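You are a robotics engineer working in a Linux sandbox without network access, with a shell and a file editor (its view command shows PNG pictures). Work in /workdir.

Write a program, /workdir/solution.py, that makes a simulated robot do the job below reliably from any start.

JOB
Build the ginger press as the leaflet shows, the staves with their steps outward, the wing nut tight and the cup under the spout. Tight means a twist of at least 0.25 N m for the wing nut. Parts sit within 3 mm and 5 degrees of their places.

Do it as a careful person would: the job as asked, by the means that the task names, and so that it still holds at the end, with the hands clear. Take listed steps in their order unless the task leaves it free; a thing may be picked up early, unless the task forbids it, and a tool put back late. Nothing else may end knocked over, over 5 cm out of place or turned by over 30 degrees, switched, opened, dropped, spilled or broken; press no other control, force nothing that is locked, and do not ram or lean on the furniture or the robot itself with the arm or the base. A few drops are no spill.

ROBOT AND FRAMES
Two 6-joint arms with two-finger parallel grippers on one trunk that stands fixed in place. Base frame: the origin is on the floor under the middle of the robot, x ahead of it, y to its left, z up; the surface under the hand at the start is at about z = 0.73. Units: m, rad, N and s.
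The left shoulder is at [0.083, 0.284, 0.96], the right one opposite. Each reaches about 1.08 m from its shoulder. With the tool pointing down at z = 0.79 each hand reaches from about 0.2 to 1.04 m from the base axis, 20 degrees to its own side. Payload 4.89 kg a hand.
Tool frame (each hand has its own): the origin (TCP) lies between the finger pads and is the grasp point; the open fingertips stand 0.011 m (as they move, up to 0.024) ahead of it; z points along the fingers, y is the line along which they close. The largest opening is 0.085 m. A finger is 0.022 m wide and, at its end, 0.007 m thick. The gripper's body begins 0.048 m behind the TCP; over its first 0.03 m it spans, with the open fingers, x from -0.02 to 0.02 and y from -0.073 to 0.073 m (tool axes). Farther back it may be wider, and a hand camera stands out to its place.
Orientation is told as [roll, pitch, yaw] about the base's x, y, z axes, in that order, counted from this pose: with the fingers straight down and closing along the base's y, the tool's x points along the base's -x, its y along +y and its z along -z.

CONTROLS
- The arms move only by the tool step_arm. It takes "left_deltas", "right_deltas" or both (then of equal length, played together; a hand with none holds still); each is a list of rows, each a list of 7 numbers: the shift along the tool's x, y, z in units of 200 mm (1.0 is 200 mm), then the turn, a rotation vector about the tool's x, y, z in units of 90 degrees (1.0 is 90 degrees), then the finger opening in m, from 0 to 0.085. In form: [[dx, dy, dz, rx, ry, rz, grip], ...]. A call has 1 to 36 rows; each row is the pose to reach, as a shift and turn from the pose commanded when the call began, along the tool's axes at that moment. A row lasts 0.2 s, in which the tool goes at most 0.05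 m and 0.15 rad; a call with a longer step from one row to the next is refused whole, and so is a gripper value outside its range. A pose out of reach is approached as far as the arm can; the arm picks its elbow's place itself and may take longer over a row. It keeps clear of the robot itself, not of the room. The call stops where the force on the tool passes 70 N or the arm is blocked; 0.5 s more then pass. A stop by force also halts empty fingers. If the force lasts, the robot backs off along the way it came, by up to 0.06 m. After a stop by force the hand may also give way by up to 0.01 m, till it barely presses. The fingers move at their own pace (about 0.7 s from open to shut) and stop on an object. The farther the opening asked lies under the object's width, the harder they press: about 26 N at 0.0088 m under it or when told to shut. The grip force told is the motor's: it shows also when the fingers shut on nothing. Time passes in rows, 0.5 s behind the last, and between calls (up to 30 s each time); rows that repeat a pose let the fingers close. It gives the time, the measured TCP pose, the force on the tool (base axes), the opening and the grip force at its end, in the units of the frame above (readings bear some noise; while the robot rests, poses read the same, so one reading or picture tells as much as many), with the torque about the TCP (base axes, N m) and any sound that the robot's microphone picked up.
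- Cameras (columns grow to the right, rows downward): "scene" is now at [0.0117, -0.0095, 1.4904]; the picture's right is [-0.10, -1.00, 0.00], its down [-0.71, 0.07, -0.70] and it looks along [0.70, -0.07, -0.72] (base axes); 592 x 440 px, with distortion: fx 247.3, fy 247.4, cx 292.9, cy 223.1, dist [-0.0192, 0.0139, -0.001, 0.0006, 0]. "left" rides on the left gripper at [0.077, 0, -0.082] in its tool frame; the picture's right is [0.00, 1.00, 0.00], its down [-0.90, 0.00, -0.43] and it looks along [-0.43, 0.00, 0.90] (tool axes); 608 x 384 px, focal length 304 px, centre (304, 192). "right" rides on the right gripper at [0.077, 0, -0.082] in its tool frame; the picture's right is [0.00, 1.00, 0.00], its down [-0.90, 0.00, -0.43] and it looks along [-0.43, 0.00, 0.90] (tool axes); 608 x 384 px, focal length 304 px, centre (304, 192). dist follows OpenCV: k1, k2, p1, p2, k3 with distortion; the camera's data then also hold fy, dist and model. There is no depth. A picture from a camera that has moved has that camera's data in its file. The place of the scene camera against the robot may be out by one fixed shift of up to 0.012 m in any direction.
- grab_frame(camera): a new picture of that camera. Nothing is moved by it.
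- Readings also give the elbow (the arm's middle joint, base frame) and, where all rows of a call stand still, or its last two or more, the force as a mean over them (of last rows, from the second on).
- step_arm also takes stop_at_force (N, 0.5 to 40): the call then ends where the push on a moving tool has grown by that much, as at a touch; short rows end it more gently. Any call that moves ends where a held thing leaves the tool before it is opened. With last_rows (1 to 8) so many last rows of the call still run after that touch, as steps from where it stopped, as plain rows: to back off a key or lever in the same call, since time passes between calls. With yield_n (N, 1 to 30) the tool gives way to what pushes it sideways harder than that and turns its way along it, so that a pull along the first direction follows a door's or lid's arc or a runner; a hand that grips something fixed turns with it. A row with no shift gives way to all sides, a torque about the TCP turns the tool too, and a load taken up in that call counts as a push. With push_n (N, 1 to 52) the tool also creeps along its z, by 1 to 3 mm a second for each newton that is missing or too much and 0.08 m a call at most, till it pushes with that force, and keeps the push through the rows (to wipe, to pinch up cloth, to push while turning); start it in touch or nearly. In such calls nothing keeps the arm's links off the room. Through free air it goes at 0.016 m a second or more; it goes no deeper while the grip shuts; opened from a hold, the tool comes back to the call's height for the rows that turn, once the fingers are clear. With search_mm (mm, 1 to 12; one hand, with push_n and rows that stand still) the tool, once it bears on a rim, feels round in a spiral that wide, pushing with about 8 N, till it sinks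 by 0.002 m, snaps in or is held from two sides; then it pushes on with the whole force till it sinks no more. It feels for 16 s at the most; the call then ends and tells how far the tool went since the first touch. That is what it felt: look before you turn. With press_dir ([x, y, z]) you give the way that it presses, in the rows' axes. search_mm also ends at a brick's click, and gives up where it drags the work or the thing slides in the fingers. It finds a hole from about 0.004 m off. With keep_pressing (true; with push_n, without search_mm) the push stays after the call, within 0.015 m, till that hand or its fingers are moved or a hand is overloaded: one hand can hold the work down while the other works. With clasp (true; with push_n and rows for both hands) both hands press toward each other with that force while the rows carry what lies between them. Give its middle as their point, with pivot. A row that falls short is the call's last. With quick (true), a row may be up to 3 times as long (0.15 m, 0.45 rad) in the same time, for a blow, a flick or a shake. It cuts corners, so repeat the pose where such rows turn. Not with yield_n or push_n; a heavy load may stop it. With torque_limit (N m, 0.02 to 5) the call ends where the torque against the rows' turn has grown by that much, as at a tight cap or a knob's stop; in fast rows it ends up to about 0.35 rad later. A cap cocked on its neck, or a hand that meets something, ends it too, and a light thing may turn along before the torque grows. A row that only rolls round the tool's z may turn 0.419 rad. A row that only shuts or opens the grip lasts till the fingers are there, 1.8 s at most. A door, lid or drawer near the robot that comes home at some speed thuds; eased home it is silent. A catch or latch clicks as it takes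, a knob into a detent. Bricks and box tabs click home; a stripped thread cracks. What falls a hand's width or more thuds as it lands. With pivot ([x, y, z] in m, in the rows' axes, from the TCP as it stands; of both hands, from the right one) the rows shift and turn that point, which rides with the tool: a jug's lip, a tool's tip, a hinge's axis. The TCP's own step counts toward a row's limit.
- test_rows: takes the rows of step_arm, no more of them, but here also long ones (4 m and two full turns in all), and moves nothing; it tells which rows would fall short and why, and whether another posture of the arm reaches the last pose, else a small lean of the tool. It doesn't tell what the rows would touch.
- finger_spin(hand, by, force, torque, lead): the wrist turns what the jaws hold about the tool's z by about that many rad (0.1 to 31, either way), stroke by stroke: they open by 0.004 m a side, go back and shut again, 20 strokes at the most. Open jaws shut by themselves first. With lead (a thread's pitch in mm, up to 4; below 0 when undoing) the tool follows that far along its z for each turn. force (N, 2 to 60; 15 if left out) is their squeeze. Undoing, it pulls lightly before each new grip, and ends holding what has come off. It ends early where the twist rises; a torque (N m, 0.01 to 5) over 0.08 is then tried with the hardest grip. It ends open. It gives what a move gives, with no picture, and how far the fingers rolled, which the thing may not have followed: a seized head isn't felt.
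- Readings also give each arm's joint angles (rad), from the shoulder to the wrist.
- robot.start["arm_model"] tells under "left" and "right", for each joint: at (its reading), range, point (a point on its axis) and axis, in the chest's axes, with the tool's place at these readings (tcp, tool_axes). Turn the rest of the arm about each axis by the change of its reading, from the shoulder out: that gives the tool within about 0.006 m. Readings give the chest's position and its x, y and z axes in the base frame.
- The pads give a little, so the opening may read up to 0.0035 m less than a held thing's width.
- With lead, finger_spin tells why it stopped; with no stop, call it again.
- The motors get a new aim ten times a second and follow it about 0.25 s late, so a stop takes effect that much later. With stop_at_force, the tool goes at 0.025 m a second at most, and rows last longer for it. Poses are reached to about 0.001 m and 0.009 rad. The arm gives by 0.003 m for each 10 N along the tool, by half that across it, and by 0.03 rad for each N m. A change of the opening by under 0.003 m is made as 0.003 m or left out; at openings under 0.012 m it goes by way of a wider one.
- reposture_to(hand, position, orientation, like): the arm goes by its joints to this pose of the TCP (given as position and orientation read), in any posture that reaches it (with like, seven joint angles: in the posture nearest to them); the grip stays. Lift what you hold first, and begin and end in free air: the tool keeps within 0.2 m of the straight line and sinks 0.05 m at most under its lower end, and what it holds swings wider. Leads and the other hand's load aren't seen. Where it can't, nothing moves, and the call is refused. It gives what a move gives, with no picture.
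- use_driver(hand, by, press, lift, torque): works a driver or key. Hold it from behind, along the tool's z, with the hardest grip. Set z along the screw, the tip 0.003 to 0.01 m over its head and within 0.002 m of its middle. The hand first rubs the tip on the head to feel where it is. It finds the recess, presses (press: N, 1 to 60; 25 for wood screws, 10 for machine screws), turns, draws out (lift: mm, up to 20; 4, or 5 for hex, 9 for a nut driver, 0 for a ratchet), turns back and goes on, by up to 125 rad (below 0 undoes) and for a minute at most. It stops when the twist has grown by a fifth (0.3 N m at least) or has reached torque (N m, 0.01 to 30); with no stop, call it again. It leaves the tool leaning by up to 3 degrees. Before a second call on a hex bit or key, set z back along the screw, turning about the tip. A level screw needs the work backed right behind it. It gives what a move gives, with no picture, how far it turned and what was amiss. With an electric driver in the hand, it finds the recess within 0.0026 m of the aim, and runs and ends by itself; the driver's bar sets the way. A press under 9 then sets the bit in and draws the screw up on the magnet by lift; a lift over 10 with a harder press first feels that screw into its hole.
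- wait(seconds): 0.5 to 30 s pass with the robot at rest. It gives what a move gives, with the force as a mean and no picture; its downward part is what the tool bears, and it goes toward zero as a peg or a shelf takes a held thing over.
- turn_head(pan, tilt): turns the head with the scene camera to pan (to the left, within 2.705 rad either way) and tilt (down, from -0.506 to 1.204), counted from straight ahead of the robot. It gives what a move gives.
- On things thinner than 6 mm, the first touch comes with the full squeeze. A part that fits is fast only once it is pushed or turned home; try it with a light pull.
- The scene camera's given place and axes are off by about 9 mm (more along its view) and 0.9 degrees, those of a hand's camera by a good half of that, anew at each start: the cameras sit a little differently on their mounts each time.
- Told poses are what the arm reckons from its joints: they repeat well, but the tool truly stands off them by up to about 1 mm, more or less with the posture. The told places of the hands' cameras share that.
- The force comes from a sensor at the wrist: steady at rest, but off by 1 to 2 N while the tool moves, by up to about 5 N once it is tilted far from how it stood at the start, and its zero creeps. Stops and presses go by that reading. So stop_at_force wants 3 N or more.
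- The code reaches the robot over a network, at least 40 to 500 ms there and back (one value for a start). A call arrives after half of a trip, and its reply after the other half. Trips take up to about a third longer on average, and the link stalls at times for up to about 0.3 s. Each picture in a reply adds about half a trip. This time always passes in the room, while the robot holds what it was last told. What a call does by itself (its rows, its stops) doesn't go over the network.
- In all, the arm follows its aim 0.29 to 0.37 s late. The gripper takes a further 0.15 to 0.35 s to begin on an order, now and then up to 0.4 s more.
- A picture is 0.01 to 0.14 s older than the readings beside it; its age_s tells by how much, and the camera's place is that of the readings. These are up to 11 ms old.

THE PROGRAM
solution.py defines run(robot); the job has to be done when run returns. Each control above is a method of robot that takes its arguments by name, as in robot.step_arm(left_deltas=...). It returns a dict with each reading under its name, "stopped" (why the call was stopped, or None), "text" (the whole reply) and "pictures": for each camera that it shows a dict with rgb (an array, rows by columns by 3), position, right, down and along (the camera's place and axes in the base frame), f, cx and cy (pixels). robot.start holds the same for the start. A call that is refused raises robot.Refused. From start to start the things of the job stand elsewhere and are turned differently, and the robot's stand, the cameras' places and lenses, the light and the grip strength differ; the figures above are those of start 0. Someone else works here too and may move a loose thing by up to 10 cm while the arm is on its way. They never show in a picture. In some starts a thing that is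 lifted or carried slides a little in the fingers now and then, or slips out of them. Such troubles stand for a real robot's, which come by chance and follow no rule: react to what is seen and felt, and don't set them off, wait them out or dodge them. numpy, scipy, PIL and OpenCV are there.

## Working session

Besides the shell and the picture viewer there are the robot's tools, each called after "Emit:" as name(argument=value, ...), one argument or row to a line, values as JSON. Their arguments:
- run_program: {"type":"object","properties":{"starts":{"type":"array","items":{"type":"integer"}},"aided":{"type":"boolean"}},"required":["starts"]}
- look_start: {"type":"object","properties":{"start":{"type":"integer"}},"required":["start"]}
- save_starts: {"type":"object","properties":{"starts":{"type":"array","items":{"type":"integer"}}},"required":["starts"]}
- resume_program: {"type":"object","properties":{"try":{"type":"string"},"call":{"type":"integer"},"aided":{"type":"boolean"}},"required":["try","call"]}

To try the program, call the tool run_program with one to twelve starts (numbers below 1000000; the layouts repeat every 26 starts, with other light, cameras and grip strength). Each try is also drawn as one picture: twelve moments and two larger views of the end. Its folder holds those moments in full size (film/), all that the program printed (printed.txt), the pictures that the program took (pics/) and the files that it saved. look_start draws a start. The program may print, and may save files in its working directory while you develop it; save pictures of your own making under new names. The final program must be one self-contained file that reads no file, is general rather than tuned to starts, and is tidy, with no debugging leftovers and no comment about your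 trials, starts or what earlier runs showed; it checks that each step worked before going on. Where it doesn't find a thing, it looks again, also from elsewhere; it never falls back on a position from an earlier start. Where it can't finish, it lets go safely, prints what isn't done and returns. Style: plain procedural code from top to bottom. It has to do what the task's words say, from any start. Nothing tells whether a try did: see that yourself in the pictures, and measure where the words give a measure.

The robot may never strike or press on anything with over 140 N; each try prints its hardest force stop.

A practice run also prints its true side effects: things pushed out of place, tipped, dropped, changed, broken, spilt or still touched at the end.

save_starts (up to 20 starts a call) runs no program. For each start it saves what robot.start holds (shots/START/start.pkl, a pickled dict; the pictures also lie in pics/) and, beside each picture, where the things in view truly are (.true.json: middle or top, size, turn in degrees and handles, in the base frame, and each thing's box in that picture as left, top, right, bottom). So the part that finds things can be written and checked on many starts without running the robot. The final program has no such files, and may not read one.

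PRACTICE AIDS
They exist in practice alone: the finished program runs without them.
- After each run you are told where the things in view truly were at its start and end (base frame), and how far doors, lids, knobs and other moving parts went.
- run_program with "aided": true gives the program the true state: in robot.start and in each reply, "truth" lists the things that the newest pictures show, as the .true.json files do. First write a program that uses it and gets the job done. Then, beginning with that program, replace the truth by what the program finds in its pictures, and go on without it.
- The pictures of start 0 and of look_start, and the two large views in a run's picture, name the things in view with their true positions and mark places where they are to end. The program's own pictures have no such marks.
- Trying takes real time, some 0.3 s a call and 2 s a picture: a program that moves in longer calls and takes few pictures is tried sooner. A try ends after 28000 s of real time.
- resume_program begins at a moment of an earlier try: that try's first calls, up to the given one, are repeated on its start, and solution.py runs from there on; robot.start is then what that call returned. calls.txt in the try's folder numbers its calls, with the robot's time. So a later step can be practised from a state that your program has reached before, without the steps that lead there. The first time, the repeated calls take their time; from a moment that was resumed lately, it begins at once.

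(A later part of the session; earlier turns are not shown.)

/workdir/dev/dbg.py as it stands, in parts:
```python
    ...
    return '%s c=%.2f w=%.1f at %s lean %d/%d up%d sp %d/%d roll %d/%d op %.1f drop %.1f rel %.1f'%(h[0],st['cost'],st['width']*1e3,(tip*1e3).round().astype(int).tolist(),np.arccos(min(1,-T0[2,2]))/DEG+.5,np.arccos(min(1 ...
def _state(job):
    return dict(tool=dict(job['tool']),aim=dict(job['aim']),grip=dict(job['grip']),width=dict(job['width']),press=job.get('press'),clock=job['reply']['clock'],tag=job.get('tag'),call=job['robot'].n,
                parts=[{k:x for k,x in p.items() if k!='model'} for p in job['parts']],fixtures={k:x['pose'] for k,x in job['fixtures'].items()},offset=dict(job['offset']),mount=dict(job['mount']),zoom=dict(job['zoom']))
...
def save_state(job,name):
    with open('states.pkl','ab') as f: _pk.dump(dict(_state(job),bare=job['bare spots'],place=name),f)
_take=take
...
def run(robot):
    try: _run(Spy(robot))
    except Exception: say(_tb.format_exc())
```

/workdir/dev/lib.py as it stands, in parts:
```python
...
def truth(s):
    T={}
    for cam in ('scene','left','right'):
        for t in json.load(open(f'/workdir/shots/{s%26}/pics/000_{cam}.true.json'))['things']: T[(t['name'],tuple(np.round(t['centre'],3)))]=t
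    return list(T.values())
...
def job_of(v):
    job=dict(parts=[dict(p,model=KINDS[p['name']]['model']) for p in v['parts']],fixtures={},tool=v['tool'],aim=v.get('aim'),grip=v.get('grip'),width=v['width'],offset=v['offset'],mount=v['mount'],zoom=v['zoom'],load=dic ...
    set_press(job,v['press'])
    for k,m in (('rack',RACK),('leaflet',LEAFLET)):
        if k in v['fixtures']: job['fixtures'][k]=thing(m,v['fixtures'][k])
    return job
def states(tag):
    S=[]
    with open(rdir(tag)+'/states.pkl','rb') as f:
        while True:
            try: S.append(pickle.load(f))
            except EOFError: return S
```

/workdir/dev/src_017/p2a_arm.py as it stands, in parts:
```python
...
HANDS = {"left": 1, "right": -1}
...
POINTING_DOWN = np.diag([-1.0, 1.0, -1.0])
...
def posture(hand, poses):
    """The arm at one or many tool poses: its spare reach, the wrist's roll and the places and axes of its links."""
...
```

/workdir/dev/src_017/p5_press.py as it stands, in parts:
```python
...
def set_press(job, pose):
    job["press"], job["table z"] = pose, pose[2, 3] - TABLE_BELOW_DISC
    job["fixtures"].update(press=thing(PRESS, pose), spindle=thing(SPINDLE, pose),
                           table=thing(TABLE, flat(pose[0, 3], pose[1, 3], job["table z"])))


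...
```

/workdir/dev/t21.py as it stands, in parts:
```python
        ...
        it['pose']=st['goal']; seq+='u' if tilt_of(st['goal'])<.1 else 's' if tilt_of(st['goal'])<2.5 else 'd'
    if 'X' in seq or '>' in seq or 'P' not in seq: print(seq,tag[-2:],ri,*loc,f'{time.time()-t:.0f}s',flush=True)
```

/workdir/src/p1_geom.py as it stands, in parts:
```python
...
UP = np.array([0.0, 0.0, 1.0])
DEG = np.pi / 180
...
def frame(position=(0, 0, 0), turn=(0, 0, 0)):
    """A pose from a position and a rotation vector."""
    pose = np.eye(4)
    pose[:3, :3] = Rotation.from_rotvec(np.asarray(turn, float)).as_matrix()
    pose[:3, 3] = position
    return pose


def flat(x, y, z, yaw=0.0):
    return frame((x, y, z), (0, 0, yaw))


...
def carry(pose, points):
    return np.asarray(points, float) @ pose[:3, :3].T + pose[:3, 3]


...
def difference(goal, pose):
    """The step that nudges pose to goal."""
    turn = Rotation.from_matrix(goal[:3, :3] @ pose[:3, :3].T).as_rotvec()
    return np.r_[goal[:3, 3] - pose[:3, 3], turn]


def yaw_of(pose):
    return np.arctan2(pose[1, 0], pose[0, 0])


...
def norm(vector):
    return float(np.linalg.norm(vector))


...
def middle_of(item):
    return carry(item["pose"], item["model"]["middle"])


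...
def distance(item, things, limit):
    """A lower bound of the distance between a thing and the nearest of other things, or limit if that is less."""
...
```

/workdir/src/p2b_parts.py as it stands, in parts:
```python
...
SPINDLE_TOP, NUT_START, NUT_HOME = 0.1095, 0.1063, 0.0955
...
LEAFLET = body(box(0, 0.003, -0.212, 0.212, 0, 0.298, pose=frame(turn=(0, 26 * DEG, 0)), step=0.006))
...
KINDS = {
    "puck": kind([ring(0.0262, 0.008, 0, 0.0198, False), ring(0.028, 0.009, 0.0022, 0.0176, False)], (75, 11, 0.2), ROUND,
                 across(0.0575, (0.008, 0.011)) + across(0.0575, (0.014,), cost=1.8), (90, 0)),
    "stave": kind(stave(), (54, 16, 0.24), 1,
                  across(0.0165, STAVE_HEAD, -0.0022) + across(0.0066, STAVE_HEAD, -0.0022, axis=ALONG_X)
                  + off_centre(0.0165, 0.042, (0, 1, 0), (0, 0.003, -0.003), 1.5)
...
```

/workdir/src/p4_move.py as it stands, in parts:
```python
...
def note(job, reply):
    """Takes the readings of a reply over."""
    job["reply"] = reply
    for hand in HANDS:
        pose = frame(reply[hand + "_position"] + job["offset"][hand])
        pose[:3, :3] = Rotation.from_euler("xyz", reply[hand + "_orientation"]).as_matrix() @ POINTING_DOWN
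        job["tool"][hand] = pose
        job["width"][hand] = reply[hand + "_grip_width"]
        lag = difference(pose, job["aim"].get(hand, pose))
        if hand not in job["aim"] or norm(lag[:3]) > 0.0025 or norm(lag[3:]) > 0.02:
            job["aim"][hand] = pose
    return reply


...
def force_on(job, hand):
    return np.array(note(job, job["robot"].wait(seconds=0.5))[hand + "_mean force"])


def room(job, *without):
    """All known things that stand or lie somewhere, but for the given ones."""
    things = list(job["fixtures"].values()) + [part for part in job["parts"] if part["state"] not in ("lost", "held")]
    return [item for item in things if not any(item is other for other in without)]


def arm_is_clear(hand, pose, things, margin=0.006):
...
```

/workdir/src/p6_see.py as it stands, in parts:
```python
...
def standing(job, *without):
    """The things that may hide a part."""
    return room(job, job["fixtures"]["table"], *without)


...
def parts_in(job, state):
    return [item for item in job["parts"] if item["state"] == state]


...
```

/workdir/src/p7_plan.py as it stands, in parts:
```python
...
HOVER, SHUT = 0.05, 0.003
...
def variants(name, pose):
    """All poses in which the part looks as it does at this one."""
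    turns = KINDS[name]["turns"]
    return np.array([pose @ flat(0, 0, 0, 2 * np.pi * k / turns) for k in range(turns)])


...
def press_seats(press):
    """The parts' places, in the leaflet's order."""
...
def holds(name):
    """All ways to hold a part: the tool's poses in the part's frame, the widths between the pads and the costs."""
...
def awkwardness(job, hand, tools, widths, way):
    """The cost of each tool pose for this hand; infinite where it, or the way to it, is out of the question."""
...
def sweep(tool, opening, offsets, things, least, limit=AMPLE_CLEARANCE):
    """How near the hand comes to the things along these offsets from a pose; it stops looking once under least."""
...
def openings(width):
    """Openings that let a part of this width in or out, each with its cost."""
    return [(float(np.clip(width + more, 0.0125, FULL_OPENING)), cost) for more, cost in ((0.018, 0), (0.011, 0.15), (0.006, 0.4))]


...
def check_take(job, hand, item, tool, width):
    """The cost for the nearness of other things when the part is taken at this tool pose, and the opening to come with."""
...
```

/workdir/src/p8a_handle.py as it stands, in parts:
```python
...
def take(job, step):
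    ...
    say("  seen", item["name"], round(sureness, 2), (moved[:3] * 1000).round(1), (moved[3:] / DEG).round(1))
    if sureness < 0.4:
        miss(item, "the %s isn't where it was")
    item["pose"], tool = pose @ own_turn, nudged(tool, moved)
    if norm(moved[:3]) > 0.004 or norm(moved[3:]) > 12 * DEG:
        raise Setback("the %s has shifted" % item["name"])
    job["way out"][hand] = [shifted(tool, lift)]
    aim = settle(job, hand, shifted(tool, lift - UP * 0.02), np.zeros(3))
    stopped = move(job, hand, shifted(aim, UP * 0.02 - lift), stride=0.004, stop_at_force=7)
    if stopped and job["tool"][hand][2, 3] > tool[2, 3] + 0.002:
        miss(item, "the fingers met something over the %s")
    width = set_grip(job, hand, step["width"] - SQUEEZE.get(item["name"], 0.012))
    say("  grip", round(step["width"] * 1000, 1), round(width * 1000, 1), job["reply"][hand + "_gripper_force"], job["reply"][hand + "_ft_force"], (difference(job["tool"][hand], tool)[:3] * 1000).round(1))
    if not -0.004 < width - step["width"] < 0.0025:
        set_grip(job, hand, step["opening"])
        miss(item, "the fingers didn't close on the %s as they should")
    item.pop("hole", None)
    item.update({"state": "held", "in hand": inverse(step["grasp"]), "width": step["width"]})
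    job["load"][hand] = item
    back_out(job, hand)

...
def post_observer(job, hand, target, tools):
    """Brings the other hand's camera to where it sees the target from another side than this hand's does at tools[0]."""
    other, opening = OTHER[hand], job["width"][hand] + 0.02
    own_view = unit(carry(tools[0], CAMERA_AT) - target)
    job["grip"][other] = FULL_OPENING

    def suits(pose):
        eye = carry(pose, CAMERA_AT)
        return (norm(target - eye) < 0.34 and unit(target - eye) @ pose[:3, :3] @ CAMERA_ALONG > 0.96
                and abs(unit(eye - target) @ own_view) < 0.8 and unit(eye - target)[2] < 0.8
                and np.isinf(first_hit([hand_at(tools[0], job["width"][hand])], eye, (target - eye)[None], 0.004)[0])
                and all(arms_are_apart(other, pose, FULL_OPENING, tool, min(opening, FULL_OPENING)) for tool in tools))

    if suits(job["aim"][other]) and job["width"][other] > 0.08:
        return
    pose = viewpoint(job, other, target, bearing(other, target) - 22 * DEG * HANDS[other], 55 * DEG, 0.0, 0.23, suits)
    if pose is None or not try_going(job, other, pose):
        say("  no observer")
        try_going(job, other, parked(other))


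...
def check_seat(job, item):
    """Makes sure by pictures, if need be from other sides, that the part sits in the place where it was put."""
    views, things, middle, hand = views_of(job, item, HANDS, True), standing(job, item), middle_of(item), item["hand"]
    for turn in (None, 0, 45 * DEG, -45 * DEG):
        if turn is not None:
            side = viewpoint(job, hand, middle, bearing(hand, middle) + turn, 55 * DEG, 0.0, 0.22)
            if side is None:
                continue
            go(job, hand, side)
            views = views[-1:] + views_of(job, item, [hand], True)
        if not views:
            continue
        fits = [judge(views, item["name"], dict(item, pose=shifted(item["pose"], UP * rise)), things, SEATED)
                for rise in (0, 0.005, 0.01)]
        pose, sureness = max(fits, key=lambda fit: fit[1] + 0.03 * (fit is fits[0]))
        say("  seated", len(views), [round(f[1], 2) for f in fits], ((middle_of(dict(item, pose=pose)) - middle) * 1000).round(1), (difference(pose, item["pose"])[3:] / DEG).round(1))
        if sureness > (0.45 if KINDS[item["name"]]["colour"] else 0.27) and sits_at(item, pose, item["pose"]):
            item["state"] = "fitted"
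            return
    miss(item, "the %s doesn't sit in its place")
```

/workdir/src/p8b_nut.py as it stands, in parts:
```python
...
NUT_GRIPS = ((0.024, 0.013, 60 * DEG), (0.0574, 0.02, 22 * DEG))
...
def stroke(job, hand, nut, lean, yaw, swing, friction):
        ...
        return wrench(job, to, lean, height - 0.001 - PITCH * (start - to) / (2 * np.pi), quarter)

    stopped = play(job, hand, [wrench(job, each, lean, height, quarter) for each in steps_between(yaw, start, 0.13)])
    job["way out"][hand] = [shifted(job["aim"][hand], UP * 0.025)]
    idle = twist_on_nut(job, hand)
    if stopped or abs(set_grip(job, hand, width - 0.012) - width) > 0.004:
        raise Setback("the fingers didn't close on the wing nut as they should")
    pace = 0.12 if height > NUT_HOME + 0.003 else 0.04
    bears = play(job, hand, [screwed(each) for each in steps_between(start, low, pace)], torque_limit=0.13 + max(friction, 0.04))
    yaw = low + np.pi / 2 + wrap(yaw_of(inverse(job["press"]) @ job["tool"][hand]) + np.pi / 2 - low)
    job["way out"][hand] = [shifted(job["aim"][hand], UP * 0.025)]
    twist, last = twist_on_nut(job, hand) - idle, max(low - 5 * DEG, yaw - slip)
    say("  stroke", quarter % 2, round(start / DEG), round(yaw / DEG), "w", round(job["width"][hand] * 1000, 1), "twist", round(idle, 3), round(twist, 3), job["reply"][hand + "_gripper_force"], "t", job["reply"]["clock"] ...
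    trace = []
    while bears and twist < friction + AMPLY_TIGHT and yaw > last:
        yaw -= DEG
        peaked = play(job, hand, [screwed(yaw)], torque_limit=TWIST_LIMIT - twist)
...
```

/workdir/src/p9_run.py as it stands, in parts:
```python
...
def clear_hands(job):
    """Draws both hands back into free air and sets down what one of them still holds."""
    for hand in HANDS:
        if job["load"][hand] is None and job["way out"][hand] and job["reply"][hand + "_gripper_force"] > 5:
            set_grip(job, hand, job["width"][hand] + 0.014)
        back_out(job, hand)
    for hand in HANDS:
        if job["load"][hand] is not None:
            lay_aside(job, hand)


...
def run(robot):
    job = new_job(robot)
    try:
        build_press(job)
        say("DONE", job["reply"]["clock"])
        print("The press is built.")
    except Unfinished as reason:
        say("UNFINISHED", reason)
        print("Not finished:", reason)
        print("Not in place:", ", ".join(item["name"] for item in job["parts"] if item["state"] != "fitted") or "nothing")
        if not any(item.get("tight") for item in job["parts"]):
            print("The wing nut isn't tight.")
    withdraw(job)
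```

Emit:
run_program(
  starts=[0,1,2,6,7,20,4,5],
  aided=true,
)

```text
start 0: the program ran to its end; ended at 170 s after 62 calls; force stops 0; side effects: press cake0 is still touched; picture: runs/018_start0/film.png
truly, at the start (base frame, m): stave middle [0.644, 0.311, 0.774], turned -6.0 degrees; stave middle [0.64, 0.27, 0.774], turned -6.0 degrees; stave middle [0.635, 0.228, 0.774], turned -6.0 degrees; stave middle [0.63, 0.186, 0.774], turned -6.0 degrees; stave middle [0.625, 0.144, 0.774], turned -6.0 degrees; stave middle [0.699, 0.305, 0.774], turned -6.0 degrees; stave middle [0.694, 0.263, 0.774], turned -6.0 degrees; stave middle [0.69, 0.222, 0.774], turned -6.0 degrees; stave middle [0.685, 0.18, 0.774], turned -6.0 degrees; stave middle [0.68, 0.138, 0.774], turned -6.0 degrees; wide hoop middle [0.825, 0.285, 0.737], turned 8.0 degrees; narrow hoop middle [0.978, 0.487, 0.737], turned 113.0 degrees; puck of grated ginger middle [0.636, -0.03, 0.74], turned 22.0 degrees; puck of grated ginger middle [0.907, -0.352, 0.74], turned 172.0 degrees; pressing plate middle [0.874, -0.195, 0.744], turned 38.0 degrees; pressing block middle [0.986, -0.136, 0.738], turned 57.0 degrees
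truly, at the end (base frame, m): stave middle [0.644, 0.311, 0.774], turned -6.0 degrees; stave middle [0.64, 0.27, 0.774], turned -6.0 degrees; stave middle [0.635, 0.228, 0.774], turned -6.0 degrees; stave middle [0.63, 0.186, 0.774], turned -6.0 degrees; stave middle [0.625, 0.144, 0.774], turned -6.0 degrees; stave middle [0.699, 0.305, 0.774], turned -6.0 degrees; stave middle [0.694, 0.263, 0.774], turned -6.0 degrees; stave middle [0.69, 0.222, 0.774], turned -6.0 degrees; stave middle [0.685, 0.18, 0.774], turned -6.0 degrees; stave middle [0.68, 0.138, 0.774], turned -6.0 degrees; wide hoop middle [0.825, 0.285, 0.737], turned 8.0 degrees; narrow hoop middle [0.978, 0.487, 0.737], turned 113.0 degrees; puck of grated ginger middle [0.83, 0.045, 0.826], turned 33.0 degrees; puck of grated ginger middle [0.907, -0.352, 0.74], turned 172.0 degrees; pressing plate middle [0.874, -0.195, 0.744], turned 38.0 degrees; pressing block middle [0.986, -0.136, 0.738], turned 57.0 degrees

start 1: the program ran to its end; ended at 180 s after 63 calls; force stops 0; side effects: press cake0 is still touched; picture: runs/018_start1/film.png
truly, at the start (base frame, m): stave middle [0.763, 0.237, 0.774], turned -14.0 degrees; stave middle [0.753, 0.196, 0.774], turned -14.0 degrees; stave middle [0.743, 0.155, 0.774], turned -14.0 degrees; stave middle [0.733, 0.114, 0.774], turned -14.0 degrees; stave middle [0.722, 0.074, 0.774], turned -14.0 degrees; stave middle [0.816, 0.223, 0.774], turned -14.0 degrees; stave middle [0.806, 0.182, 0.774], turned -14.0 degrees; stave middle [0.796, 0.142, 0.774], turned -14.0 degrees; stave middle [0.786, 0.101, 0.774], turned -14.0 degrees; stave middle [0.776, 0.06, 0.774], turned -14.0 degrees; wide hoop middle [0.994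, -0.231, 0.737], turned 165.0 degrees; narrow hoop middle [1.018, 0.316, 0.737], turned 173.0 degrees; puck of grated ginger middle [0.7, -0.189, 0.74], turned 43.0 degrees; puck of grated ginger middle [0.925, -0.536, 0.74], turned 15.0 degrees; pressing plate middle [0.731, -0.459, 0.744], turned -173.0 degrees; pressing block middle [0.812, -0.342, 0.738], turned -80.0 degrees
truly, at the end (base frame, m): stave middle [0.763, 0.237, 0.774], turned -14.0 degrees; stave middle [0.753, 0.196, 0.774], turned -14.0 degrees; stave middle [0.743, 0.155, 0.774], turned -14.0 degrees; stave middle [0.733, 0.114, 0.774], turned -14.0 degrees; stave middle [0.722, 0.074, 0.774], turned -14.0 degrees; stave middle [0.816, 0.223, 0.774], turned -14.0 degrees; stave middle [0.806, 0.182, 0.774], turned -14.0 degrees; stave middle [0.796, 0.142, 0.774], turned -14.0 degrees; stave middle [0.786, 0.101, 0.774], turned -14.0 degrees; stave middle [0.776, 0.06, 0.774], turned -14.0 degrees; wide hoop middle [0.994, -0.231, 0.737], turned 165.0 degrees; narrow hoop middle [1.018, 0.316, 0.737], turned 173.0 degrees; puck of grated ginger middle [0.88, -0.056, 0.826], turned 45.0 degrees; puck of grated ginger middle [0.925, -0.536, 0.74], turned 15.0 degrees; thrust ring middle [0.789, -0.272, 0.736], turned 114.0 degrees; juice cup middle [0.918, -0.358, 0.752], turned 37.0 degrees

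start 2: the program ran to its end; ended at 238 s after 87 calls; force stops 0; side effects: press cake0 is still touched; picture: runs/018_start2/film.png
truly, at the start (base frame, m): stave middle [0.694, 0.313, 0.774], turned 6.0 degrees; stave middle [0.698, 0.271, 0.774], turned 6.0 degrees; stave middle [0.703, 0.229, 0.774], turned 6.0 degrees; stave middle [0.707, 0.188, 0.774], turned 6.0 degrees; stave middle [0.712, 0.146, 0.774], turned 6.0 degrees; stave middle [0.749, 0.319, 0.774], turned 6.0 degrees; stave middle [0.753, 0.277, 0.774], turned 6.0 degrees; stave middle [0.758, 0.235, 0.774], turned 6.0 degrees; stave middle [0.762, 0.194, 0.774], turned 6.0 degrees; stave middle [0.767, 0.152, 0.774], turned 6.0 degrees; wide hoop middle [0.882, 0.107, 0.737], turned -96.0 degrees; narrow hoop middle [0.93, 0.273, 0.737], turned -112.0 degrees; puck of grated ginger middle [1.049, -0.329, 0.74], turned 56.0 degrees; puck of grated ginger middle [0.758, -0.33, 0.74], turned -18.0 degrees; pressing plate middle [0.719, -0.426, 0.744], turned -98.0 degrees; pressing block middle [0.902, -0.451, 0.738], turned -76.0 degrees
truly, at the end (base frame, m): stave middle [0.694, 0.313, 0.774], turned 6.0 degrees; stave middle [0.698, 0.271, 0.774], turned 6.0 degrees; stave middle [0.703, 0.229, 0.774], turned 6.0 degrees; stave middle [0.707, 0.188, 0.774], turned 6.0 degrees; stave middle [0.712, 0.146, 0.774], turned 6.0 degrees; stave middle [0.749, 0.319, 0.774], turned 6.0 degrees; stave middle [0.753, 0.277, 0.774], turned 6.0 degrees; stave middle [0.758, 0.235, 0.774], turned 6.0 degrees; stave middle [0.762, 0.194, 0.774], turned 6.0 degrees; stave middle [0.767, 0.152, 0.774], turned 6.0 degrees; wide hoop middle [0.882, 0.107, 0.737], turned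 -96.0 degrees; narrow hoop middle [0.93, 0.273, 0.737], turned -112.0 degrees; puck of grated ginger middle [0.831, -0.055, 0.826], turned 93.0 degrees; puck of grated ginger middle [0.758, -0.33, 0.74], turned -18.0 degrees; pressing plate middle [0.719, -0.426, 0.744], turned -98.0 degrees; pressing block middle [0.902, -0.451, 0.738], turned -76.0 degrees

start 6: the program ran to its end; ended at 187 s after 70 calls; force stops 0; side effects: press cake0 is still touched; picture: runs/018_start6/film.png
truly, at the start (base frame, m): stave middle [0.681, 0.221, 0.774], turned -2.0 degrees; stave middle [0.679, 0.179, 0.774], turned -2.0 degrees; stave middle [0.677, 0.137, 0.774], turned -2.0 degrees; stave middle [0.676, 0.095, 0.774], turned -2.0 degrees; stave middle [0.674, 0.053, 0.774], turned -2.0 degrees; stave middle [0.736, 0.219, 0.774], turned -2.0 degrees; stave middle [0.734, 0.177, 0.774], turned -2.0 degrees; stave middle [0.732, 0.135, 0.774], turned -2.0 degrees; stave middle [0.731, 0.093, 0.774], turned -2.0 degrees; stave middle [0.729, 0.051, 0.774], turned -2.0 degrees; wide hoop middle [0.918, 0.158, 0.737], turned -162.0 degrees; narrow hoop middle [0.969, 0.336, 0.737], turned -151.0 degrees; puck of grated ginger middle [1.002, -0.251, 0.74], turned -48.0 degrees; puck of grated ginger middle [0.706, -0.029, 0.74], turned 126.0 degrees; pressing plate middle [0.883, -0.371, 0.744], turned 179.0 degrees; pressing block middle [0.788, -0.23, 0.738], turned -159.0 degrees
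truly, at the end (base frame, m): stave middle [0.681, 0.221, 0.774], turned -2.0 degrees; stave middle [0.679, 0.179, 0.774], turned -2.0 degrees; stave middle [0.677, 0.137, 0.774], turned -2.0 degrees; stave middle [0.676, 0.095, 0.774], turned -2.0 degrees; stave middle [0.674, 0.053, 0.774], turned -2.0 degrees; stave middle [0.736, 0.219, 0.774], turned -2.0 degrees; stave middle [0.734, 0.177, 0.774], turned -2.0 degrees; stave middle [0.732, 0.135, 0.774], turned -2.0 degrees; stave middle [0.731, 0.093, 0.774], turned -2.0 degrees; stave middle [0.729, 0.051, 0.774], turned -2.0 degrees; wide hoop middle [0.918, 0.158, 0.737], turned -162.0 degrees; narrow hoop middle [0.969, 0.336, 0.737], turned -151.0 degrees; puck of grated ginger middle [0.879, -0.054, 0.821], turned -29.0 degrees; puck of grated ginger middle [0.696, -0.096, 0.74], turned 125.0 degrees; pressing plate middle [0.883, -0.371, 0.744], turned 179.0 degrees; pressing block middle [0.788, -0.23, 0.738], turned -159.0 degrees
Trying again: the puck isn't where it was

start 7: the program ran to its end; ended at 209 s after 82 calls; force stops 0; side effects: press cake0 is still touched; picture: runs/018_start7/film.png
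truly, at the start (base frame, m): stave middle [0.673, 0.438, 0.774], turned 0.0 degrees; stave middle [0.674, 0.396, 0.774], turned 0.0 degrees; stave middle [0.674, 0.354, 0.774], turned 0.0 degrees; stave middle [0.674, 0.312, 0.774], turned 0.0 degrees; stave middle [0.675, 0.27, 0.774], turned 0.0 degrees; stave middle [0.728, 0.438, 0.774], turned 0.0 degrees; stave middle [0.729, 0.396, 0.774], turned 0.0 degrees; stave middle [0.729, 0.354, 0.774], turned 0.0 degrees; stave middle [0.729, 0.312, 0.774], turned 0.0 degrees; stave middle [0.73, 0.27, 0.774], turned 0.0 degrees; wide hoop middle [0.881, 0.289, 0.737], turned -36.0 degrees; narrow hoop middle [0.93, 0.465, 0.737], turned 165.0 degrees; puck of grated ginger middle [0.771, -0.158, 0.74], turned 15.0 degrees; puck of grated ginger middle [0.866, -0.223, 0.74], turned 162.0 degrees; pressing plate middle [0.872, -0.116, 0.744], turned -40.0 degrees; pressing block middle [0.652, -0.229, 0.738], turned -82.0 degrees
truly, at the end (base frame, m): stave middle [0.673, 0.438, 0.774], turned 0.0 degrees; stave middle [0.674, 0.396, 0.774], turned 0.0 degrees; stave middle [0.674, 0.354, 0.774], turned 0.0 degrees; stave middle [0.674, 0.312, 0.774], turned 0.0 degrees; stave middle [0.675, 0.27, 0.774], turned 0.0 degrees; stave middle [0.728, 0.438, 0.774], turned 0.0 degrees; stave middle [0.729, 0.396, 0.774], turned 0.0 degrees; stave middle [0.729, 0.354, 0.774], turned 0.0 degrees; stave middle [0.729, 0.312, 0.774], turned 0.0 degrees; stave middle [0.73, 0.27, 0.774], turned 0.0 degrees; wide hoop middle [0.881, 0.289, 0.737], turned -36.0 degrees; narrow hoop middle [0.93, 0.465, 0.737], turned 165.0 degrees; puck of grated ginger middle [0.83, 0.095, 0.822], turned 28.0 degrees; puck of grated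 ginger middle [0.866, -0.223, 0.74], turned 162.0 degrees; pressing plate middle [0.872, -0.116, 0.744], turned -40.0 degrees; pressing block middle [0.652, -0.229, 0.738], turned -82.0 degrees

start 20: the program ran to its end; ended at 266 s after 97 calls; force stops 0; side effects: press cake0 is still touched; picture: runs/018_start20/film.png
truly, at the start (base frame, m): stave middle [0.74, 0.3, 0.774], turned -4.0 degrees; stave middle [0.737, 0.258, 0.774], turned -4.0 degrees; stave middle [0.735, 0.216, 0.774], turned -4.0 degrees; stave middle [0.732, 0.174, 0.774], turned -4.0 degrees; stave middle [0.729, 0.132, 0.774], turned -4.0 degrees; stave middle [0.795, 0.296, 0.774], turned -4.0 degrees; stave middle [0.792, 0.254, 0.774], turned -4.0 degrees; stave middle [0.789, 0.213, 0.774], turned -4.0 degrees; stave middle [0.787, 0.171, 0.774], turned -4.0 degrees; stave middle [0.784, 0.129, 0.774], turned -4.0 degrees; wide hoop middle [1.045, 0.127, 0.737], turned 135.0 degrees; narrow hoop middle [0.931, 0.38, 0.737], turned -122.0 degrees; puck of grated ginger middle [0.854, -0.244, 0.74], turned 103.0 degrees; puck of grated ginger middle [0.767, -0.125, 0.74], turned 72.0 degrees; pressing plate middle [0.806, -0.39, 0.744], turned 87.0 degrees; pressing block middle [0.725, -0.308, 0.738], turned 53.0 degrees
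truly, at the end (base frame, m): stave middle [0.74, 0.3, 0.774], turned -4.0 degrees; stave middle [0.737, 0.258, 0.774], turned -4.0 degrees; stave middle [0.735, 0.216, 0.774], turned -4.0 degrees; stave middle [0.732, 0.174, 0.774], turned -4.0 degrees; stave middle [0.729, 0.132, 0.774], turned -4.0 degrees; stave middle [0.795, 0.296, 0.774], turned -4.0 degrees; stave middle [0.792, 0.254, 0.774], turned -4.0 degrees; stave middle [0.789, 0.213, 0.774], turned -4.0 degrees; stave middle [0.787, 0.171, 0.774], turned -4.0 degrees; stave middle [0.784, 0.129, 0.774], turned -4.0 degrees; wide hoop middle [1.045, 0.127, 0.737], turned 135.0 degrees; narrow hoop middle [0.931, 0.38, 0.737], turned -122.0 degrees; puck of grated ginger middle [0.93, -0.004, 0.826], turned 115.0 degrees; puck of grated ginger middle [0.767, -0.125, 0.74], turned 72.0 degrees; wing nut middle [0.998, -0.357, 0.742], turned 76.0 degrees; stave holder middle [0.762, 0.214, 0.74], turned -94.0 degrees

start 4: the program ran to its end; ended at 186 s after 62 calls; force stops 0; side effects: press cake0 is still touched; picture: runs/018_start4/film.png
truly, at the start (base frame, m): stave middle [0.75, 0.343, 0.774], turned -10.0 degrees; stave middle [0.742, 0.301, 0.774], turned -10.0 degrees; stave middle [0.735, 0.26, 0.774], turned -10.0 degrees; stave middle [0.727, 0.219, 0.774], turned -10.0 degrees; stave middle [0.72, 0.177, 0.774], turned -10.0 degrees; stave middle [0.804, 0.333, 0.774], turned -10.0 degrees; stave middle [0.796, 0.292, 0.774], turned -10.0 degrees; stave middle [0.789, 0.25, 0.774], turned -10.0 degrees; stave middle [0.782, 0.209, 0.774], turned -10.0 degrees; stave middle [0.774, 0.168, 0.774], turned -10.0 degrees; wide hoop middle [0.917, 0.11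, 0.737], turned -6.0 degrees; narrow hoop middle [1.063, 0.314, 0.737], turned 147.0 degrees; puck of grated ginger middle [0.986, -0.202, 0.74], turned 53.0 degrees; puck of grated ginger middle [0.803, -0.242, 0.74], turned 111.0 degrees; pressing plate middle [0.663, -0.057, 0.744], turned 28.0 degrees; pressing block middle [0.722, -0.331, 0.738], turned 168.0 degrees
truly, at the end (base frame, m): stave middle [0.75, 0.343, 0.774], turned -10.0 degrees; stave middle [0.742, 0.301, 0.774], turned -10.0 degrees; stave middle [0.735, 0.26, 0.774], turned -10.0 degrees; stave middle [0.727, 0.219, 0.774], turned -10.0 degrees; stave middle [0.72, 0.177, 0.774], turned -10.0 degrees; stave middle [0.804, 0.333, 0.774], turned -10.0 degrees; stave middle [0.796, 0.292, 0.774], turned -10.0 degrees; stave middle [0.789, 0.25, 0.774], turned -10.0 degrees; stave middle [0.782, 0.209, 0.774], turned -10.0 degrees; stave middle [0.774, 0.168, 0.774], turned -10.0 degrees; wide hoop middle [0.917, 0.11, 0.737], turned -6.0 degrees; narrow hoop middle [1.063, 0.314, 0.737], turned 147.0 degrees; puck of grated ginger middle [0.83, -0.055, 0.826], turned 62.0 degrees; puck of grated ginger middle [0.803, -0.242, 0.74], turned 111.0 degrees; pressing plate middle [0.663, -0.057, 0.744], turned 28.0 degrees; juice cup middle [0.925, -0.398, 0.752], turned -126.0 degrees

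start 5: the program ran to its end; ended at 160 s after 58 calls; force stops 0; side effects: press cake0 is still touched; picture: runs/018_start5/film.png
truly, at the start (base frame, m): stave middle [0.66, 0.236, 0.774], turned 13.0 degrees; stave middle [0.669, 0.195, 0.774], turned 13.0 degrees; stave middle [0.679, 0.154, 0.774], turned 13.0 degrees; stave middle [0.689, 0.114, 0.774], turned 13.0 degrees; stave middle [0.698, 0.073, 0.774], turned 13.0 degrees; stave middle [0.713, 0.249, 0.774], turned 13.0 degrees; stave middle [0.723, 0.208, 0.774], turned 13.0 degrees; stave middle [0.732, 0.167, 0.774], turned 13.0 degrees; stave middle [0.742, 0.126, 0.774], turned 13.0 degrees; stave middle [0.752, 0.085, 0.774], turned 13.0 degrees; wide hoop middle [0.933, 0.069, 0.737], turned 94.0 degrees; narrow hoop middle [0.914, 0.388, 0.737], turned -42.0 degrees; puck of grated ginger middle [0.694, -0.224, 0.74], turned 118.0 degrees; puck of grated ginger middle [0.848, -0.284, 0.74], turned 85.0 degrees; pressing plate middle [0.969, -0.276, 0.744], turned 84.0 degrees; pressing block middle [0.608, -0.247, 0.738], turned -63.0 degrees
truly, at the end (base frame, m): stave middle [0.66, 0.236, 0.774], turned 13.0 degrees; stave middle [0.669, 0.195, 0.774], turned 13.0 degrees; stave middle [0.679, 0.154, 0.774], turned 13.0 degrees; stave middle [0.689, 0.114, 0.774], turned 13.0 degrees; stave middle [0.698, 0.073, 0.774], turned 13.0 degrees; stave middle [0.713, 0.249, 0.774], turned 13.0 degrees; stave middle [0.723, 0.208, 0.774], turned 13.0 degrees; stave middle [0.732, 0.167, 0.774], turned 13.0 degrees; stave middle [0.742, 0.126, 0.774], turned 13.0 degrees; stave middle [0.752, 0.085, 0.774], turned 13.0 degrees; wide hoop middle [0.933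, 0.069, 0.737], turned 94.0 degrees; narrow hoop middle [0.914, 0.388, 0.737], turned -42.0 degrees; puck of grated ginger middle [0.829, -0.055, 0.826], turned 133.0 degrees; puck of grated ginger middle [0.848, -0.284, 0.74], turned 85.0 degrees; pressing plate middle [0.969, -0.276, 0.744], turned 84.0 degrees; pressing block middle [0.608, -0.247, 0.738], turned -63.0 degrees
```

```bash
cd /workdir && tail -n 8 runs/018_start0/out.txt; grep -n "^def release\|^def lower\|^def miss\|^def stroke\|^def fill" src/*.py
```

```text
  File "solution.py", line 2127, in fill
    put(job, step)
    ~~~^^^^^^^^^^^
  File "solution.py", line 1927, in put
    release(job, hand, step["release"], pose=step["goal"], state="placed" if place["on_press"] else "loose", hand=hand)
    ~~~~~~~^^^^^^^^^^^^^^^^^^^^^^^^^^^^^^^^^^^^^^^^^^^^^^^^^^^^^^^^^^^^^^^^^^^^^^^^^^^^^^^^^^^^^^^^^^^^^^^^^^^^^^^^^^^^
TypeError: release() got multiple values for argument 'hand'

src/p2b_parts.py:110:def filling(name):
src/p8a_handle.py:43:def miss(item, what):
src/p8a_handle.py:224:def lower(job, hand, height):
src/p8a_handle.py:231:def release(job, hand, opening, **record):
src/p8b_nut.py:68:def stroke(job, hand, nut, lean, yaw, swing, friction):
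src/p9_run.py:16:def fill(job, place):
```

```bash
cd /workdir && sed -i 's/else "loose", hand=hand)/else "loose", put_by=hand)/; s/item\["hand"\]/item["put_by"]/' src/p8a_handle.py && head -c 2500 dev/t11.py
```

```text
exec(open('/workdir/dev/lib.py').read())
def world(s):
    T=truth(s); job=dict(parts=[],fixtures={})
    d=pickle.load(open(f'/workdir/shots/{s}/start.pkl','rb'))
    p=spot_press(d['pictures']['scene'],.73)
    return T,job,p
import functools
def setup(tag):
    fn=f'/workdir/dev/world_{tag}.pkl'
    job=dict(parts=[],fixtures={})
    if not os.path.exists(fn):
        vs=load(tag,['survey']); set_press(job,vs[-1]['press']); L=find_leaflet(job,vs); job['fixtures']['leaflet']=thing(LEAFLET,L)
        R=find_rack(job,vs,range(10)); job['fixtures']['rack']=thing(RACK,R); job['parts']+=[part('stave',R@h) for h in RACK_HOLES]
        for name in KINDS:
            if name!='stave': job['parts']+=[part(name,p) for p in search(job,vs,name)]
        pickle.dump((job['press'],L,R,[(p['name'],p['pose']) for p in job['parts']]),open(fn,'wb'))
    P,L,R,ps=pickle.load(open(fn,'rb')); job=dict(parts=[part(*p) for p in ps],fixtures=dict(leaflet=thing(LEAFLET,L),rack=thing(RACK,R))); set_press(job,P); return job
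def describe(st):
    T0=st['start']@st['grasp']; T1=st['goal']@st['grasp']; h=st['hand']; tip=carry(st['grasp'],(0,0,fingertip(st['width'])-.004))
    return '%s c=%.2f w=%.1f at %s lean %d/%d camup %d spare %d/%d roll %d/%d open %.1f drop %.1f rel %.1f'%(h[0],st['cost'],st['width']*1e3,(tip*1e3).round(),np.arccos(min(1,-T0[2,2]))/DEG+.5,np.arccos(min(1,-T1[2,2]))/DEG+.5,T1[2,0]>0.01,posture(h,T0)['spare']*1e3,posture(h,T1)['spare']*1e3,posture(h,T0)['roll']/DEG,posture(h,T1)['roll']/DEG,st['opening']*1e3,st['drop']*1e3,st['release']*1e3)
if __name__=='__main__':
  for tag in sys.argv[1:]:
    job=setup(tag); print(tag,job['press'][:3,3])
    for place in press_seats(job['press']):
        item=min([p for p in job['parts'] if p['name']==place['name'] and p['state']=='loose'],key=lambda p:p['pose'][0,3])
        t=time.time(); st=plan(job,item,[place]); print('%-11s'%place['name'],st and describe(st),'%.1fs'%(time.time()-t))
        item.update(pose=place['poses'][0],state='fitted')
```

```bash
cd /workdir && cat > /tmp/q.py <<'E'
exec(open('/workdir/dev/lib.py').read())
for t in truth(20):
    if t['name']!='stave': print(t['name'],np.round(t['centre'],3).tolist(),{k:(np.round(v,3).tolist()) for k,v in t.items() if k in('size','turn','yaw','turned','yaw_deg')})
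print(truth(20)[0].keys()); print([len(truth(s)) for s in range(26)])
s=states('018_start20')[0]; print(s['press'][:3,3],[(k,v[:3,3].round(3).tolist(),round(yaw_of(v)/DEG)) for k,v in s['fixtures'].items()],[(p['name'],round(yaw_of(p['pose'])/DEG),p['pose'][:3,2].round(2).tolist()) for p in s['parts'][9:] if p['name'] in('stave','wing nut','block','wide hoop')])
E
python3 /tmp/q.py
```

```text
wide hoop [1.045, 0.127, 0.737] {'size': [0.099, 0.135, 0.015], 'yaw': 135.0}
narrow hoop [0.931, 0.38, 0.737] {'size': [0.09, 0.126, 0.015], 'yaw': -122.0}
puck of grated ginger [0.854, -0.244, 0.74] {'size': [0.057, 0.057, 0.02], 'yaw': 103.0}
puck of grated ginger [0.767, -0.125, 0.74] {'size': [0.057, 0.057, 0.02], 'yaw': 72.0}
pressing plate [0.806, -0.39, 0.744] {'size': [0.06, 0.06, 0.028], 'yaw': 87.0}
pressing block [0.725, -0.308, 0.738] {'size': [0.05, 0.028, 0.016], 'yaw': 53.0}
dict_keys(['name', 'centre', 'size', 'yaw', 'tilt', 'foot_top_z'])
[16, 16, 16, 16, 16, 16, 16, 16, 16, 16, 16, 16, 16, 16, 16, 16, 16, 16, 16, 16, 16, 16, 16, 16, 16, 16]
[ 0.92977279 -0.0039905   0.81005484] [('press', [0.93, -0.004, 0.81], 0), ('spindle', [0.93, -0.004, 0.81], 0), ('table', [0.93, -0.004, 0.73], 0), ('leaflet', [1.17, -0.082, 0.73], 0), ('rack', [0.762, 0.215, 0.73], -4)] [('stave', -4, [0.0, 0.0, 1.0]), ('wide hoop', 45, [-0.0, -0.0, 1.0]), ('block', 53, [-0.0, -0.0, 1.0]), ('wing nut', 77, [0.97, -0.23, -0.0])]
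```

```bash
cd /workdir && cat > dev/mock.py <<'E'
# kinematic smoke test: python3 dev/mock.py TAG [drop probability] [seed]
exec(open('/workdir/dev/lib.py').read())
src=open('/workdir/dev/dbg.py').read(); exec(src[src.index('def describe'):src.index('def _state')])
tag=sys.argv[1]; PD=float(sys.argv[2]) if len(sys.argv)>2 else 0; rng=np.random.default_rng(int(sys.argv[3]) if len(sys.argv)>3 else 0)
S=states(tag)[0]; LOG=[]
def say(*a): LOG.append(' '.join(str(np.round(x,4).tolist() if isinstance(x,(np.ndarray,float)) else x) for x in a))
class Mock:
    class Refused(Exception): pass
    def __init__(s): s.T={h:S['tool'][h].copy() for h in HANDS}; s.w=dict.fromkeys(HANDS,.085); s.n=0; s.t=0; s.obj=dict.fromkeys(HANDS,0); s.nut=0; s.tq=0; s.low=1; s.start=s.reply()
    def reply(s,stopped=None):
        s.n+=1; r=dict(stopped=stopped,clock=s.t)
        for h in HANDS:
            r.update({h+'_position':s.T[h][:3,3].copy(),h+'_orientation':Rotation.from_matrix(s.T[h][:3,:3]@POINTING_DOWN).as_euler('xyz'),h+'_grip_width':s.w[h],h+'_gripper_force':0,h+'_ft_force':[0,0,0],h+'_mean force':[0,0,0],h+'_torque':[0,0,s.tq]})
        return r
    def wait(s,seconds): s.t+=seconds; return s.reply()
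    def step_arm(s,**k):
        h='left' if 'left_deltas' in k else 'right'; T0=s.T[h]; assert 1<=len(k[h+'_deltas'])<=36
        for row in k[h+'_deltas']:
            T=T0@frame(np.array(row[:3])*.2,np.array(row[3:6])*np.pi/2); d=difference(T,s.T[h]); assert norm(d[:3])<=.05 and norm(d[3:])<=.15,d
            assert posture(h,T)['spare']>0,'reach'
            s.T[h]=T; s.t+=.2; s.w[h]=max(row[6],s.obj[h]); it=J['load'][h]
            if J.get('tag')=='screw' and row[6]<s.obj[h]:
                s.nut-=d[5]; s.tq=max(0,(s.nut-10)*1.4)
                if s.tq>.17 and k.get('torque_limit',1)<.2: return s.reply('torque')
            elif J.get('tag')=='screw': s.tq=0
            if it is not None and 'stop_at_force' not in k and rng.random()<PD/30:
                s.obj[h]=0; s.w[h]=row[6]; return s.reply('the held thing left the tool')
            if it is not None and k.get('stop_at_force') and carry(T@it['in hand'],it['model']['points'])[:,2].min()<J['table z']: return s.reply('force')
        return s.reply()
R=Mock()
_new=new_job
def new_job(r):
    global J; J=_new(r); return J
def get_bearings(job):
    j=job_of(S); job.update(parts=j['parts'],fixtures=j['fixtures']); set_press(job,S['press']); job['bare spots']=S['bare']
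def take_view(job,hand): return dict(hand=hand)
def anchored(job,view,things): return view
def judge(views,name,item,*a,**k): return item['pose'],.8
def fit_pose(views,item,*a,**k): return item,.8
def take_stock(job,views):
    for it in parts_in(job,'lost'):
        c=middle_of(it); rs=KINDS[it['name']]['rests']
        for k in range(1000):
            it['pose']=flat(*(c[:2]+rng.normal(0,.03+k*.001,2)),job['table z'],rng.uniform(0,6.28))@rs[rng.integers(len(rs)) if it['name']=='stave' or rng.random()<.3 else 0]
            if distance(it,standing(job,it),.1)>.001: break
        it['state']='loose'
def search_round(*a): pass
_take=take
def take(job,step):
    R.obj[step['hand']]=step['width']; _take(job,step)
_rel=release
def release(job,hand,*a,**k):
    R.obj[hand]=0; _rel(job,hand,*a,**k)
_wr=wrench
def wrench(job,yaw,lean,height,q):
    for h in HANDS: R.obj[h]=NUT_GRIPS[q%2][0] if job.get('tag')=='screw' else 0
    return _wr(job,yaw,lean,height,q)
_see=see_nut
def see_nut(job,hand,nut): z,y=_see(job,hand,nut); return (NUT_HOME if R.nut>9 else z),y
_ti=tighten
def tighten(job,nut): _ti(job,nut); job['tag']=''; R.obj=dict.fromkeys(HANDS,0)
_go=find_route; TOP=[]
def find_route(job,hand,goal):
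    rows=_go(job,hand,goal)
    if rows and job['load'][hand] is not None: TOP.append((len(rows),round(1000*(max(carry(r@job['load'][hand]['in hand'],job['load'][hand]['model']['points'])[:,2].min() for r in rows)-job['table z']))))
    return rows
import io,contextlib
t=time.time()
try:
    with contextlib.redirect_stdout(io.StringIO()): run(R)
finally:
    open(f'/tmp/mock_{tag}.txt','w').write('\n'.join(LOG))
    print(tag,f'{time.time()-t:.0f}s',[l[:60].replace('SETBACK the ','') for l in LOG if l.split()[0] in('SETBACK','UNFINISHED','DONE','shove')],'relays',sum("('table'" in l for l in LOG),'noobs',sum('no observer' in l for l in LOG),'heights',[t[1] for t in TOP] if not PD else '')
E
export OMP_NUM_THREADS=1 OPENBLAS_NUM_THREADS=1; printf '%s\n' 018_start{0,1,2,4,5,6,7,20} 017_start{3,14} | timeout 560 xargs -P2 -n1 python3 dev/mock.py 2>&1 | cut -c1-420
```

```text
018_start1 99s ['  shove None', 'SETBACK there was no room to take the narrow hoop', 'DONE 612.7'] relays 4 noobs 2 heights [237, 237, 204, 214, 244, 154, 154, 154, 154, 154, 110, 154, 194, 242, 242, 237, 198, 237, 47, 238, 140, 49, 56]
018_start0 116s ["  shove ('right', [0.934, -0.038, 0.758], [0.019, 0.033])", 'SETBACK there was no room to take the wing nut', 'DONE 579.0'] relays 2 noobs 0 heights [237, 237, 244, 244, 244, 154, 154, 154, 154, 154, 154, 194, 242, 242, 237, 237, 237, 238, 46, 49, 146]
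018_start2 108s ['DONE 657.1'] relays 4 noobs 0 heights [237, 237, 244, 154, 244, 154, 154, 244, 154, 194, 154, 194, 292, 242, 237, 237, 237, 210, 49, 238, 49, 49, 216]
018_start4 104s ["  shove ('left', [1.047, 0.248, 0.76], [-0.019, 0.033])", 'SETBACK there was no room to take the narrow hoop', 'DONE 648.6'] relays 3 noobs 0 heights [237, 237, 204, 154, 244, 154, 154, 244, 154, 194, 194, 194, 242, 242, 237, 237, 237, 48, 238, 85, 46, 56]
018_start6 88s ['DONE 587.5'] relays 3 noobs 1 heights [237, 237, 204, 214, 244, 154, 154, 154, 154, 154, 154, 194, 242, 242, 237, 198, 237, 105, 238, 47, 46, 56]
018_start5 109s ['DONE 575.2'] relays 3 noobs 0 heights [237, 237, 244, 244, 244, 154, 154, 214, 154, 154, 154, 194, 242, 242, 237, 237, 237, 47, 238, 84, 49, 146]
018_start20 70s ['DONE 671.8'] relays 8 noobs 0 heights [237, 237, 244, 154, 244, 154, 154, 154, 154, 154, 154, 194, 65, 242, 242, 237, 237, 237, 49, 47, 48, 49, 49, 238, 47, 46, 56]
018_start7 107s ["  shove ('right', [0.912, 0.014, 0.76], [0.037, 0.037])", 'SETBACK there was no room to take the wing nut', 'DONE 548.8'] relays 2 noobs 0 heights [237, 237, 244, 154, 314, 154, 154, 244, 154, 154, 154, 194, 242, 242, 237, 237, 237, 198, 49, 45, 146]
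017_start3 91s ['DONE 593.6'] relays 1 noobs 0 heights [237, 237, 244, 154, 244, 154, 154, 244, 154, 154, 154, 194, 242, 242, 237, 237, 237, 89, 238, 56]
017_start14 93s ['DONE 606.8'] relays 4 noobs 1 heights [237, 237, 204, 154, 244, 154, 154, 154, 154, 154, 55, 154, 194, 242, 105, 242, 237, 198, 237, 90, 49, 238, 56]
```

```bash
cd /workdir && cat > dev/t22.py <<'E'
exec(open('/workdir/dev/lib.py').read())
src=open('/workdir/dev/dbg.py').read(); exec(src[src.index('def describe'):src.index('def _state')])
def upto(tag,name):
    S=states(tag)[0]; job=job_of(S); job['bare spots']=S['bare']
    for place in press_seats(job['press']):
        it=[p for p in parts_in(job,'loose') if p['name']==place['name']][0]
        if place['name']==name: return job,it,place
        it.update(pose=place['poses'][0],state='fitted'); it.pop('hole',None)
if __name__=='__main__':
  for tag,name in (('018_start1','narrow hoop'),('018_start4','narrow hoop'),('018_start0','wing nut'),('018_start7','wing nut')):
    job,it,place=upto(tag,name); print(tag,name,middle_of(it).round(3),'yaw',round(yaw_of(it['pose'])/DEG),it['pose'][:3,2].round(2),'press',job['press'][:2,3].round(3),'leaflet',job['fixtures']['leaflet']['pose'][:2,3].round(3),job['fixtures']['leaflet']['model'] is LEAFLET,[(k,round(distance(it,[f],.3)*1000)) for k,f in job['fixtures'].items()])
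    grasps,widths,costs=holds(name); starts=variants(name,it['pose']); tools=starts[:,None]@grasps
    for h in HANDS:
        A=awkwardness(job,h,tools,widths,UP*HOVER); idx=np.argwhere(np.isfinite(A)); ok=[(r,c) for r,c in idx if np.isfinite(check_take(job,h,it,tools[r,c],widths[c])[0])]
        print('  ',h,len(idx),len(ok),sorted({(round(widths[c]*1000),round(np.arccos(min(1,-tools[r,c][2,2]))/DEG)) for r,c in ok}))
E
python3 dev/t22.py
```

```text
018_start1 narrow hoop [1.017 0.315 0.736] yaw 83 [ 0. -0.  1.] press [ 0.88  -0.055] leaflet [ 1.086 -0.044] True [('press', 233), ('spindle', 300), ('table', -1), ('rack', 104), ('leaflet', 83)]
   left 20 0 []
   right 0 0 []
018_start4 narrow hoop [1.062 0.313 0.738] yaw 56 [0. 0. 1.] press [ 0.829 -0.056] leaflet [ 1.051 -0.04 ] True [('press', 240), ('spindle', 300), ('table', 1), ('rack', 156), ('leaflet', 66)]
   left 16 0 []
   right 0 0 []
018_start0 wing nut [0.959 0.004 0.742] yaw 148 [0.53 0.85 0.  ] press [0.831 0.045] leaflet [1.035 0.122] True [('press', 28), ('spindle', 95), ('table', 0), ('rack', 239), ('leaflet', 34)]
   left 10 0 []
   right 84 0 []
018_start7 wing nut [0.926 0.065 0.743] yaw -47 [-0.73 -0.68 -0.  ] press [0.829 0.095] leaflet [1.023 0.02 ] True [('press', 3), ('spindle', 64), ('table', 1), ('rack', 159), ('leaflet', 57)]
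   left 172 0 []
   right 64 0 []
```

```bash
cd /workdir && cat > dev/t23.py <<'E'
import sys; sys.argv=['x']; __name__='x'; exec(open('/workdir/dev/t22.py').read())
for tag,name in (('018_start1','narrow hoop'),('018_start4','narrow hoop'),('018_start0','wing nut'),('018_start7','wing nut')):
    job,it,place=upto(tag,name); print(tag)
    grasps,widths,costs=holds(name); starts=variants(name,it['pose']); tools=starts[:,None]@grasps; rows=set()
    for h in HANDS:
        A=awkwardness(job,h,tools,widths,UP*HOVER)
        for r,c in np.argwhere(np.isfinite(A)):
            T=tools[r,c]; w=widths[c]; way=[np.zeros(3),UP*HOVER]; op=openings(w)[1][0]
            ds=[(round(sweep(T,op,way,[o],-1)*1000,1),o.get('name') or [k for k,f in job['fixtures'].items() if f is o][0]) for o in room(job,it)]
            rows.add((min(ds),h[0],round(w*1000),round(np.arccos(min(1,-T[2,2]))/DEG),round(posture(h,T)['spare']*1000),'self',round(sweep(T,w+.004,way[:1],[it],-1)*1000,1),round(sweep(T,op,way,[it],-1)*1000,1),arm_is_clear(h,T,room(job,it))))
    for r in sorted(rows)[::-1][:7]: print('  ',str(r).replace('np.float64',''))
E
python3 dev/t23.py
```

```text
018_start1
   (((2.3), 'table'), 'l', 6, 15, 36, 'self', (-0.3), (2.8), True)
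   (((2.3), 'table'), 'l', 6, 15, 26, 'self', (-0.3), (2.8), True)
   (((2.3), 'table'), 'l', 6, 15, 25, 'self', (-0.3), (2.8), True)
   (((1.5), 'table'), 'l', 6, 30, 76, 'self', (0.3), (2.7), True)
   (((1.5), 'table'), 'l', 6, 30, 73, 'self', (0.3), (2.7), True)
   (((1.5), 'table'), 'l', 6, 30, 45, 'self', (0.3), (2.7), True)
   (((1.5), 'table'), 'l', 6, 30, 44, 'self', (0.3), (2.7), True)
018_start4
   (((2.7), 'table'), 'l', 6, 30, 39, 'self', (0.3), (2.7), True)
   (((2.7), 'table'), 'l', 6, 30, 32, 'self', (0.3), (2.7), True)
   (((2.7), 'table'), 'l', 6, 30, 10, 'self', (0.3), (2.7), True)
   (((2.3), 'table'), 'l', 6, 60, 54, 'self', (-1.2), (-1.2), False)
   (((2.3), 'table'), 'l', 6, 60, 11, 'self', (-1.2), (-1.2), True)
   (((2.3), 'table'), 'l', 6, 45, 71, 'self', (0.9), (3.2), True)
   (((2.3), 'table'), 'l', 6, 45, 55, 'self', (0.9), (3.2), True)
018_start0
   (((-3.6), 'press'), 'r', 57, 60, 63, 'self', (1.8), (5.3), False)
   (((-3.9), 'press'), 'r', 57, 60, 62, 'self', (1.8), (5.3), True)
   (((-3.9), 'press'), 'r', 57, 60, 60, 'self', (1.8), (5.3), False)
   (((-4.2), 'press'), 'r', 57, 60, 59, 'self', (1.8), (5.3), True)
   (((-4.4), 'press'), 'r', 57, 60, 55, 'self', (1.8), (5.3), True)
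   (((-4.8), 'press'), 'r', 57, 45, 56, 'self', (1.8), (5.3), True)
   (((-4.9), 'press'), 'r', 57, 45, 59, 'self', (1.8), (5.3), True)
018_start7
   (((-9.6), 'narrow hoop'), 'l', 22, 15, 43, 'self', (-1.5), (0.1), False)
   (((-10.6), 'narrow hoop'), 'l', 22, 15, 48, 'self', (1.1), (3.1), False)
   (((-11.9), 'narrow hoop'), 'l', 22, 15, 48, 'self', (1.1), (3.1), False)
   (((-12.9), 'stave'), 'r', 57, 30, 48, 'self', (1.8), (5.3), False)
   (((-12.9), 'stave'), 'l', 57, 30, 34, 'self', (1.8), (5.3), False)
   (((-12.9), 'narrow hoop'), 'l', 22, 15, 43, 'self', (-1.5), (0.1), False)
   (((-13.0), 'stave'), 'r', 57, 15, 9, 'self', (1.9), (5.3), False)
```

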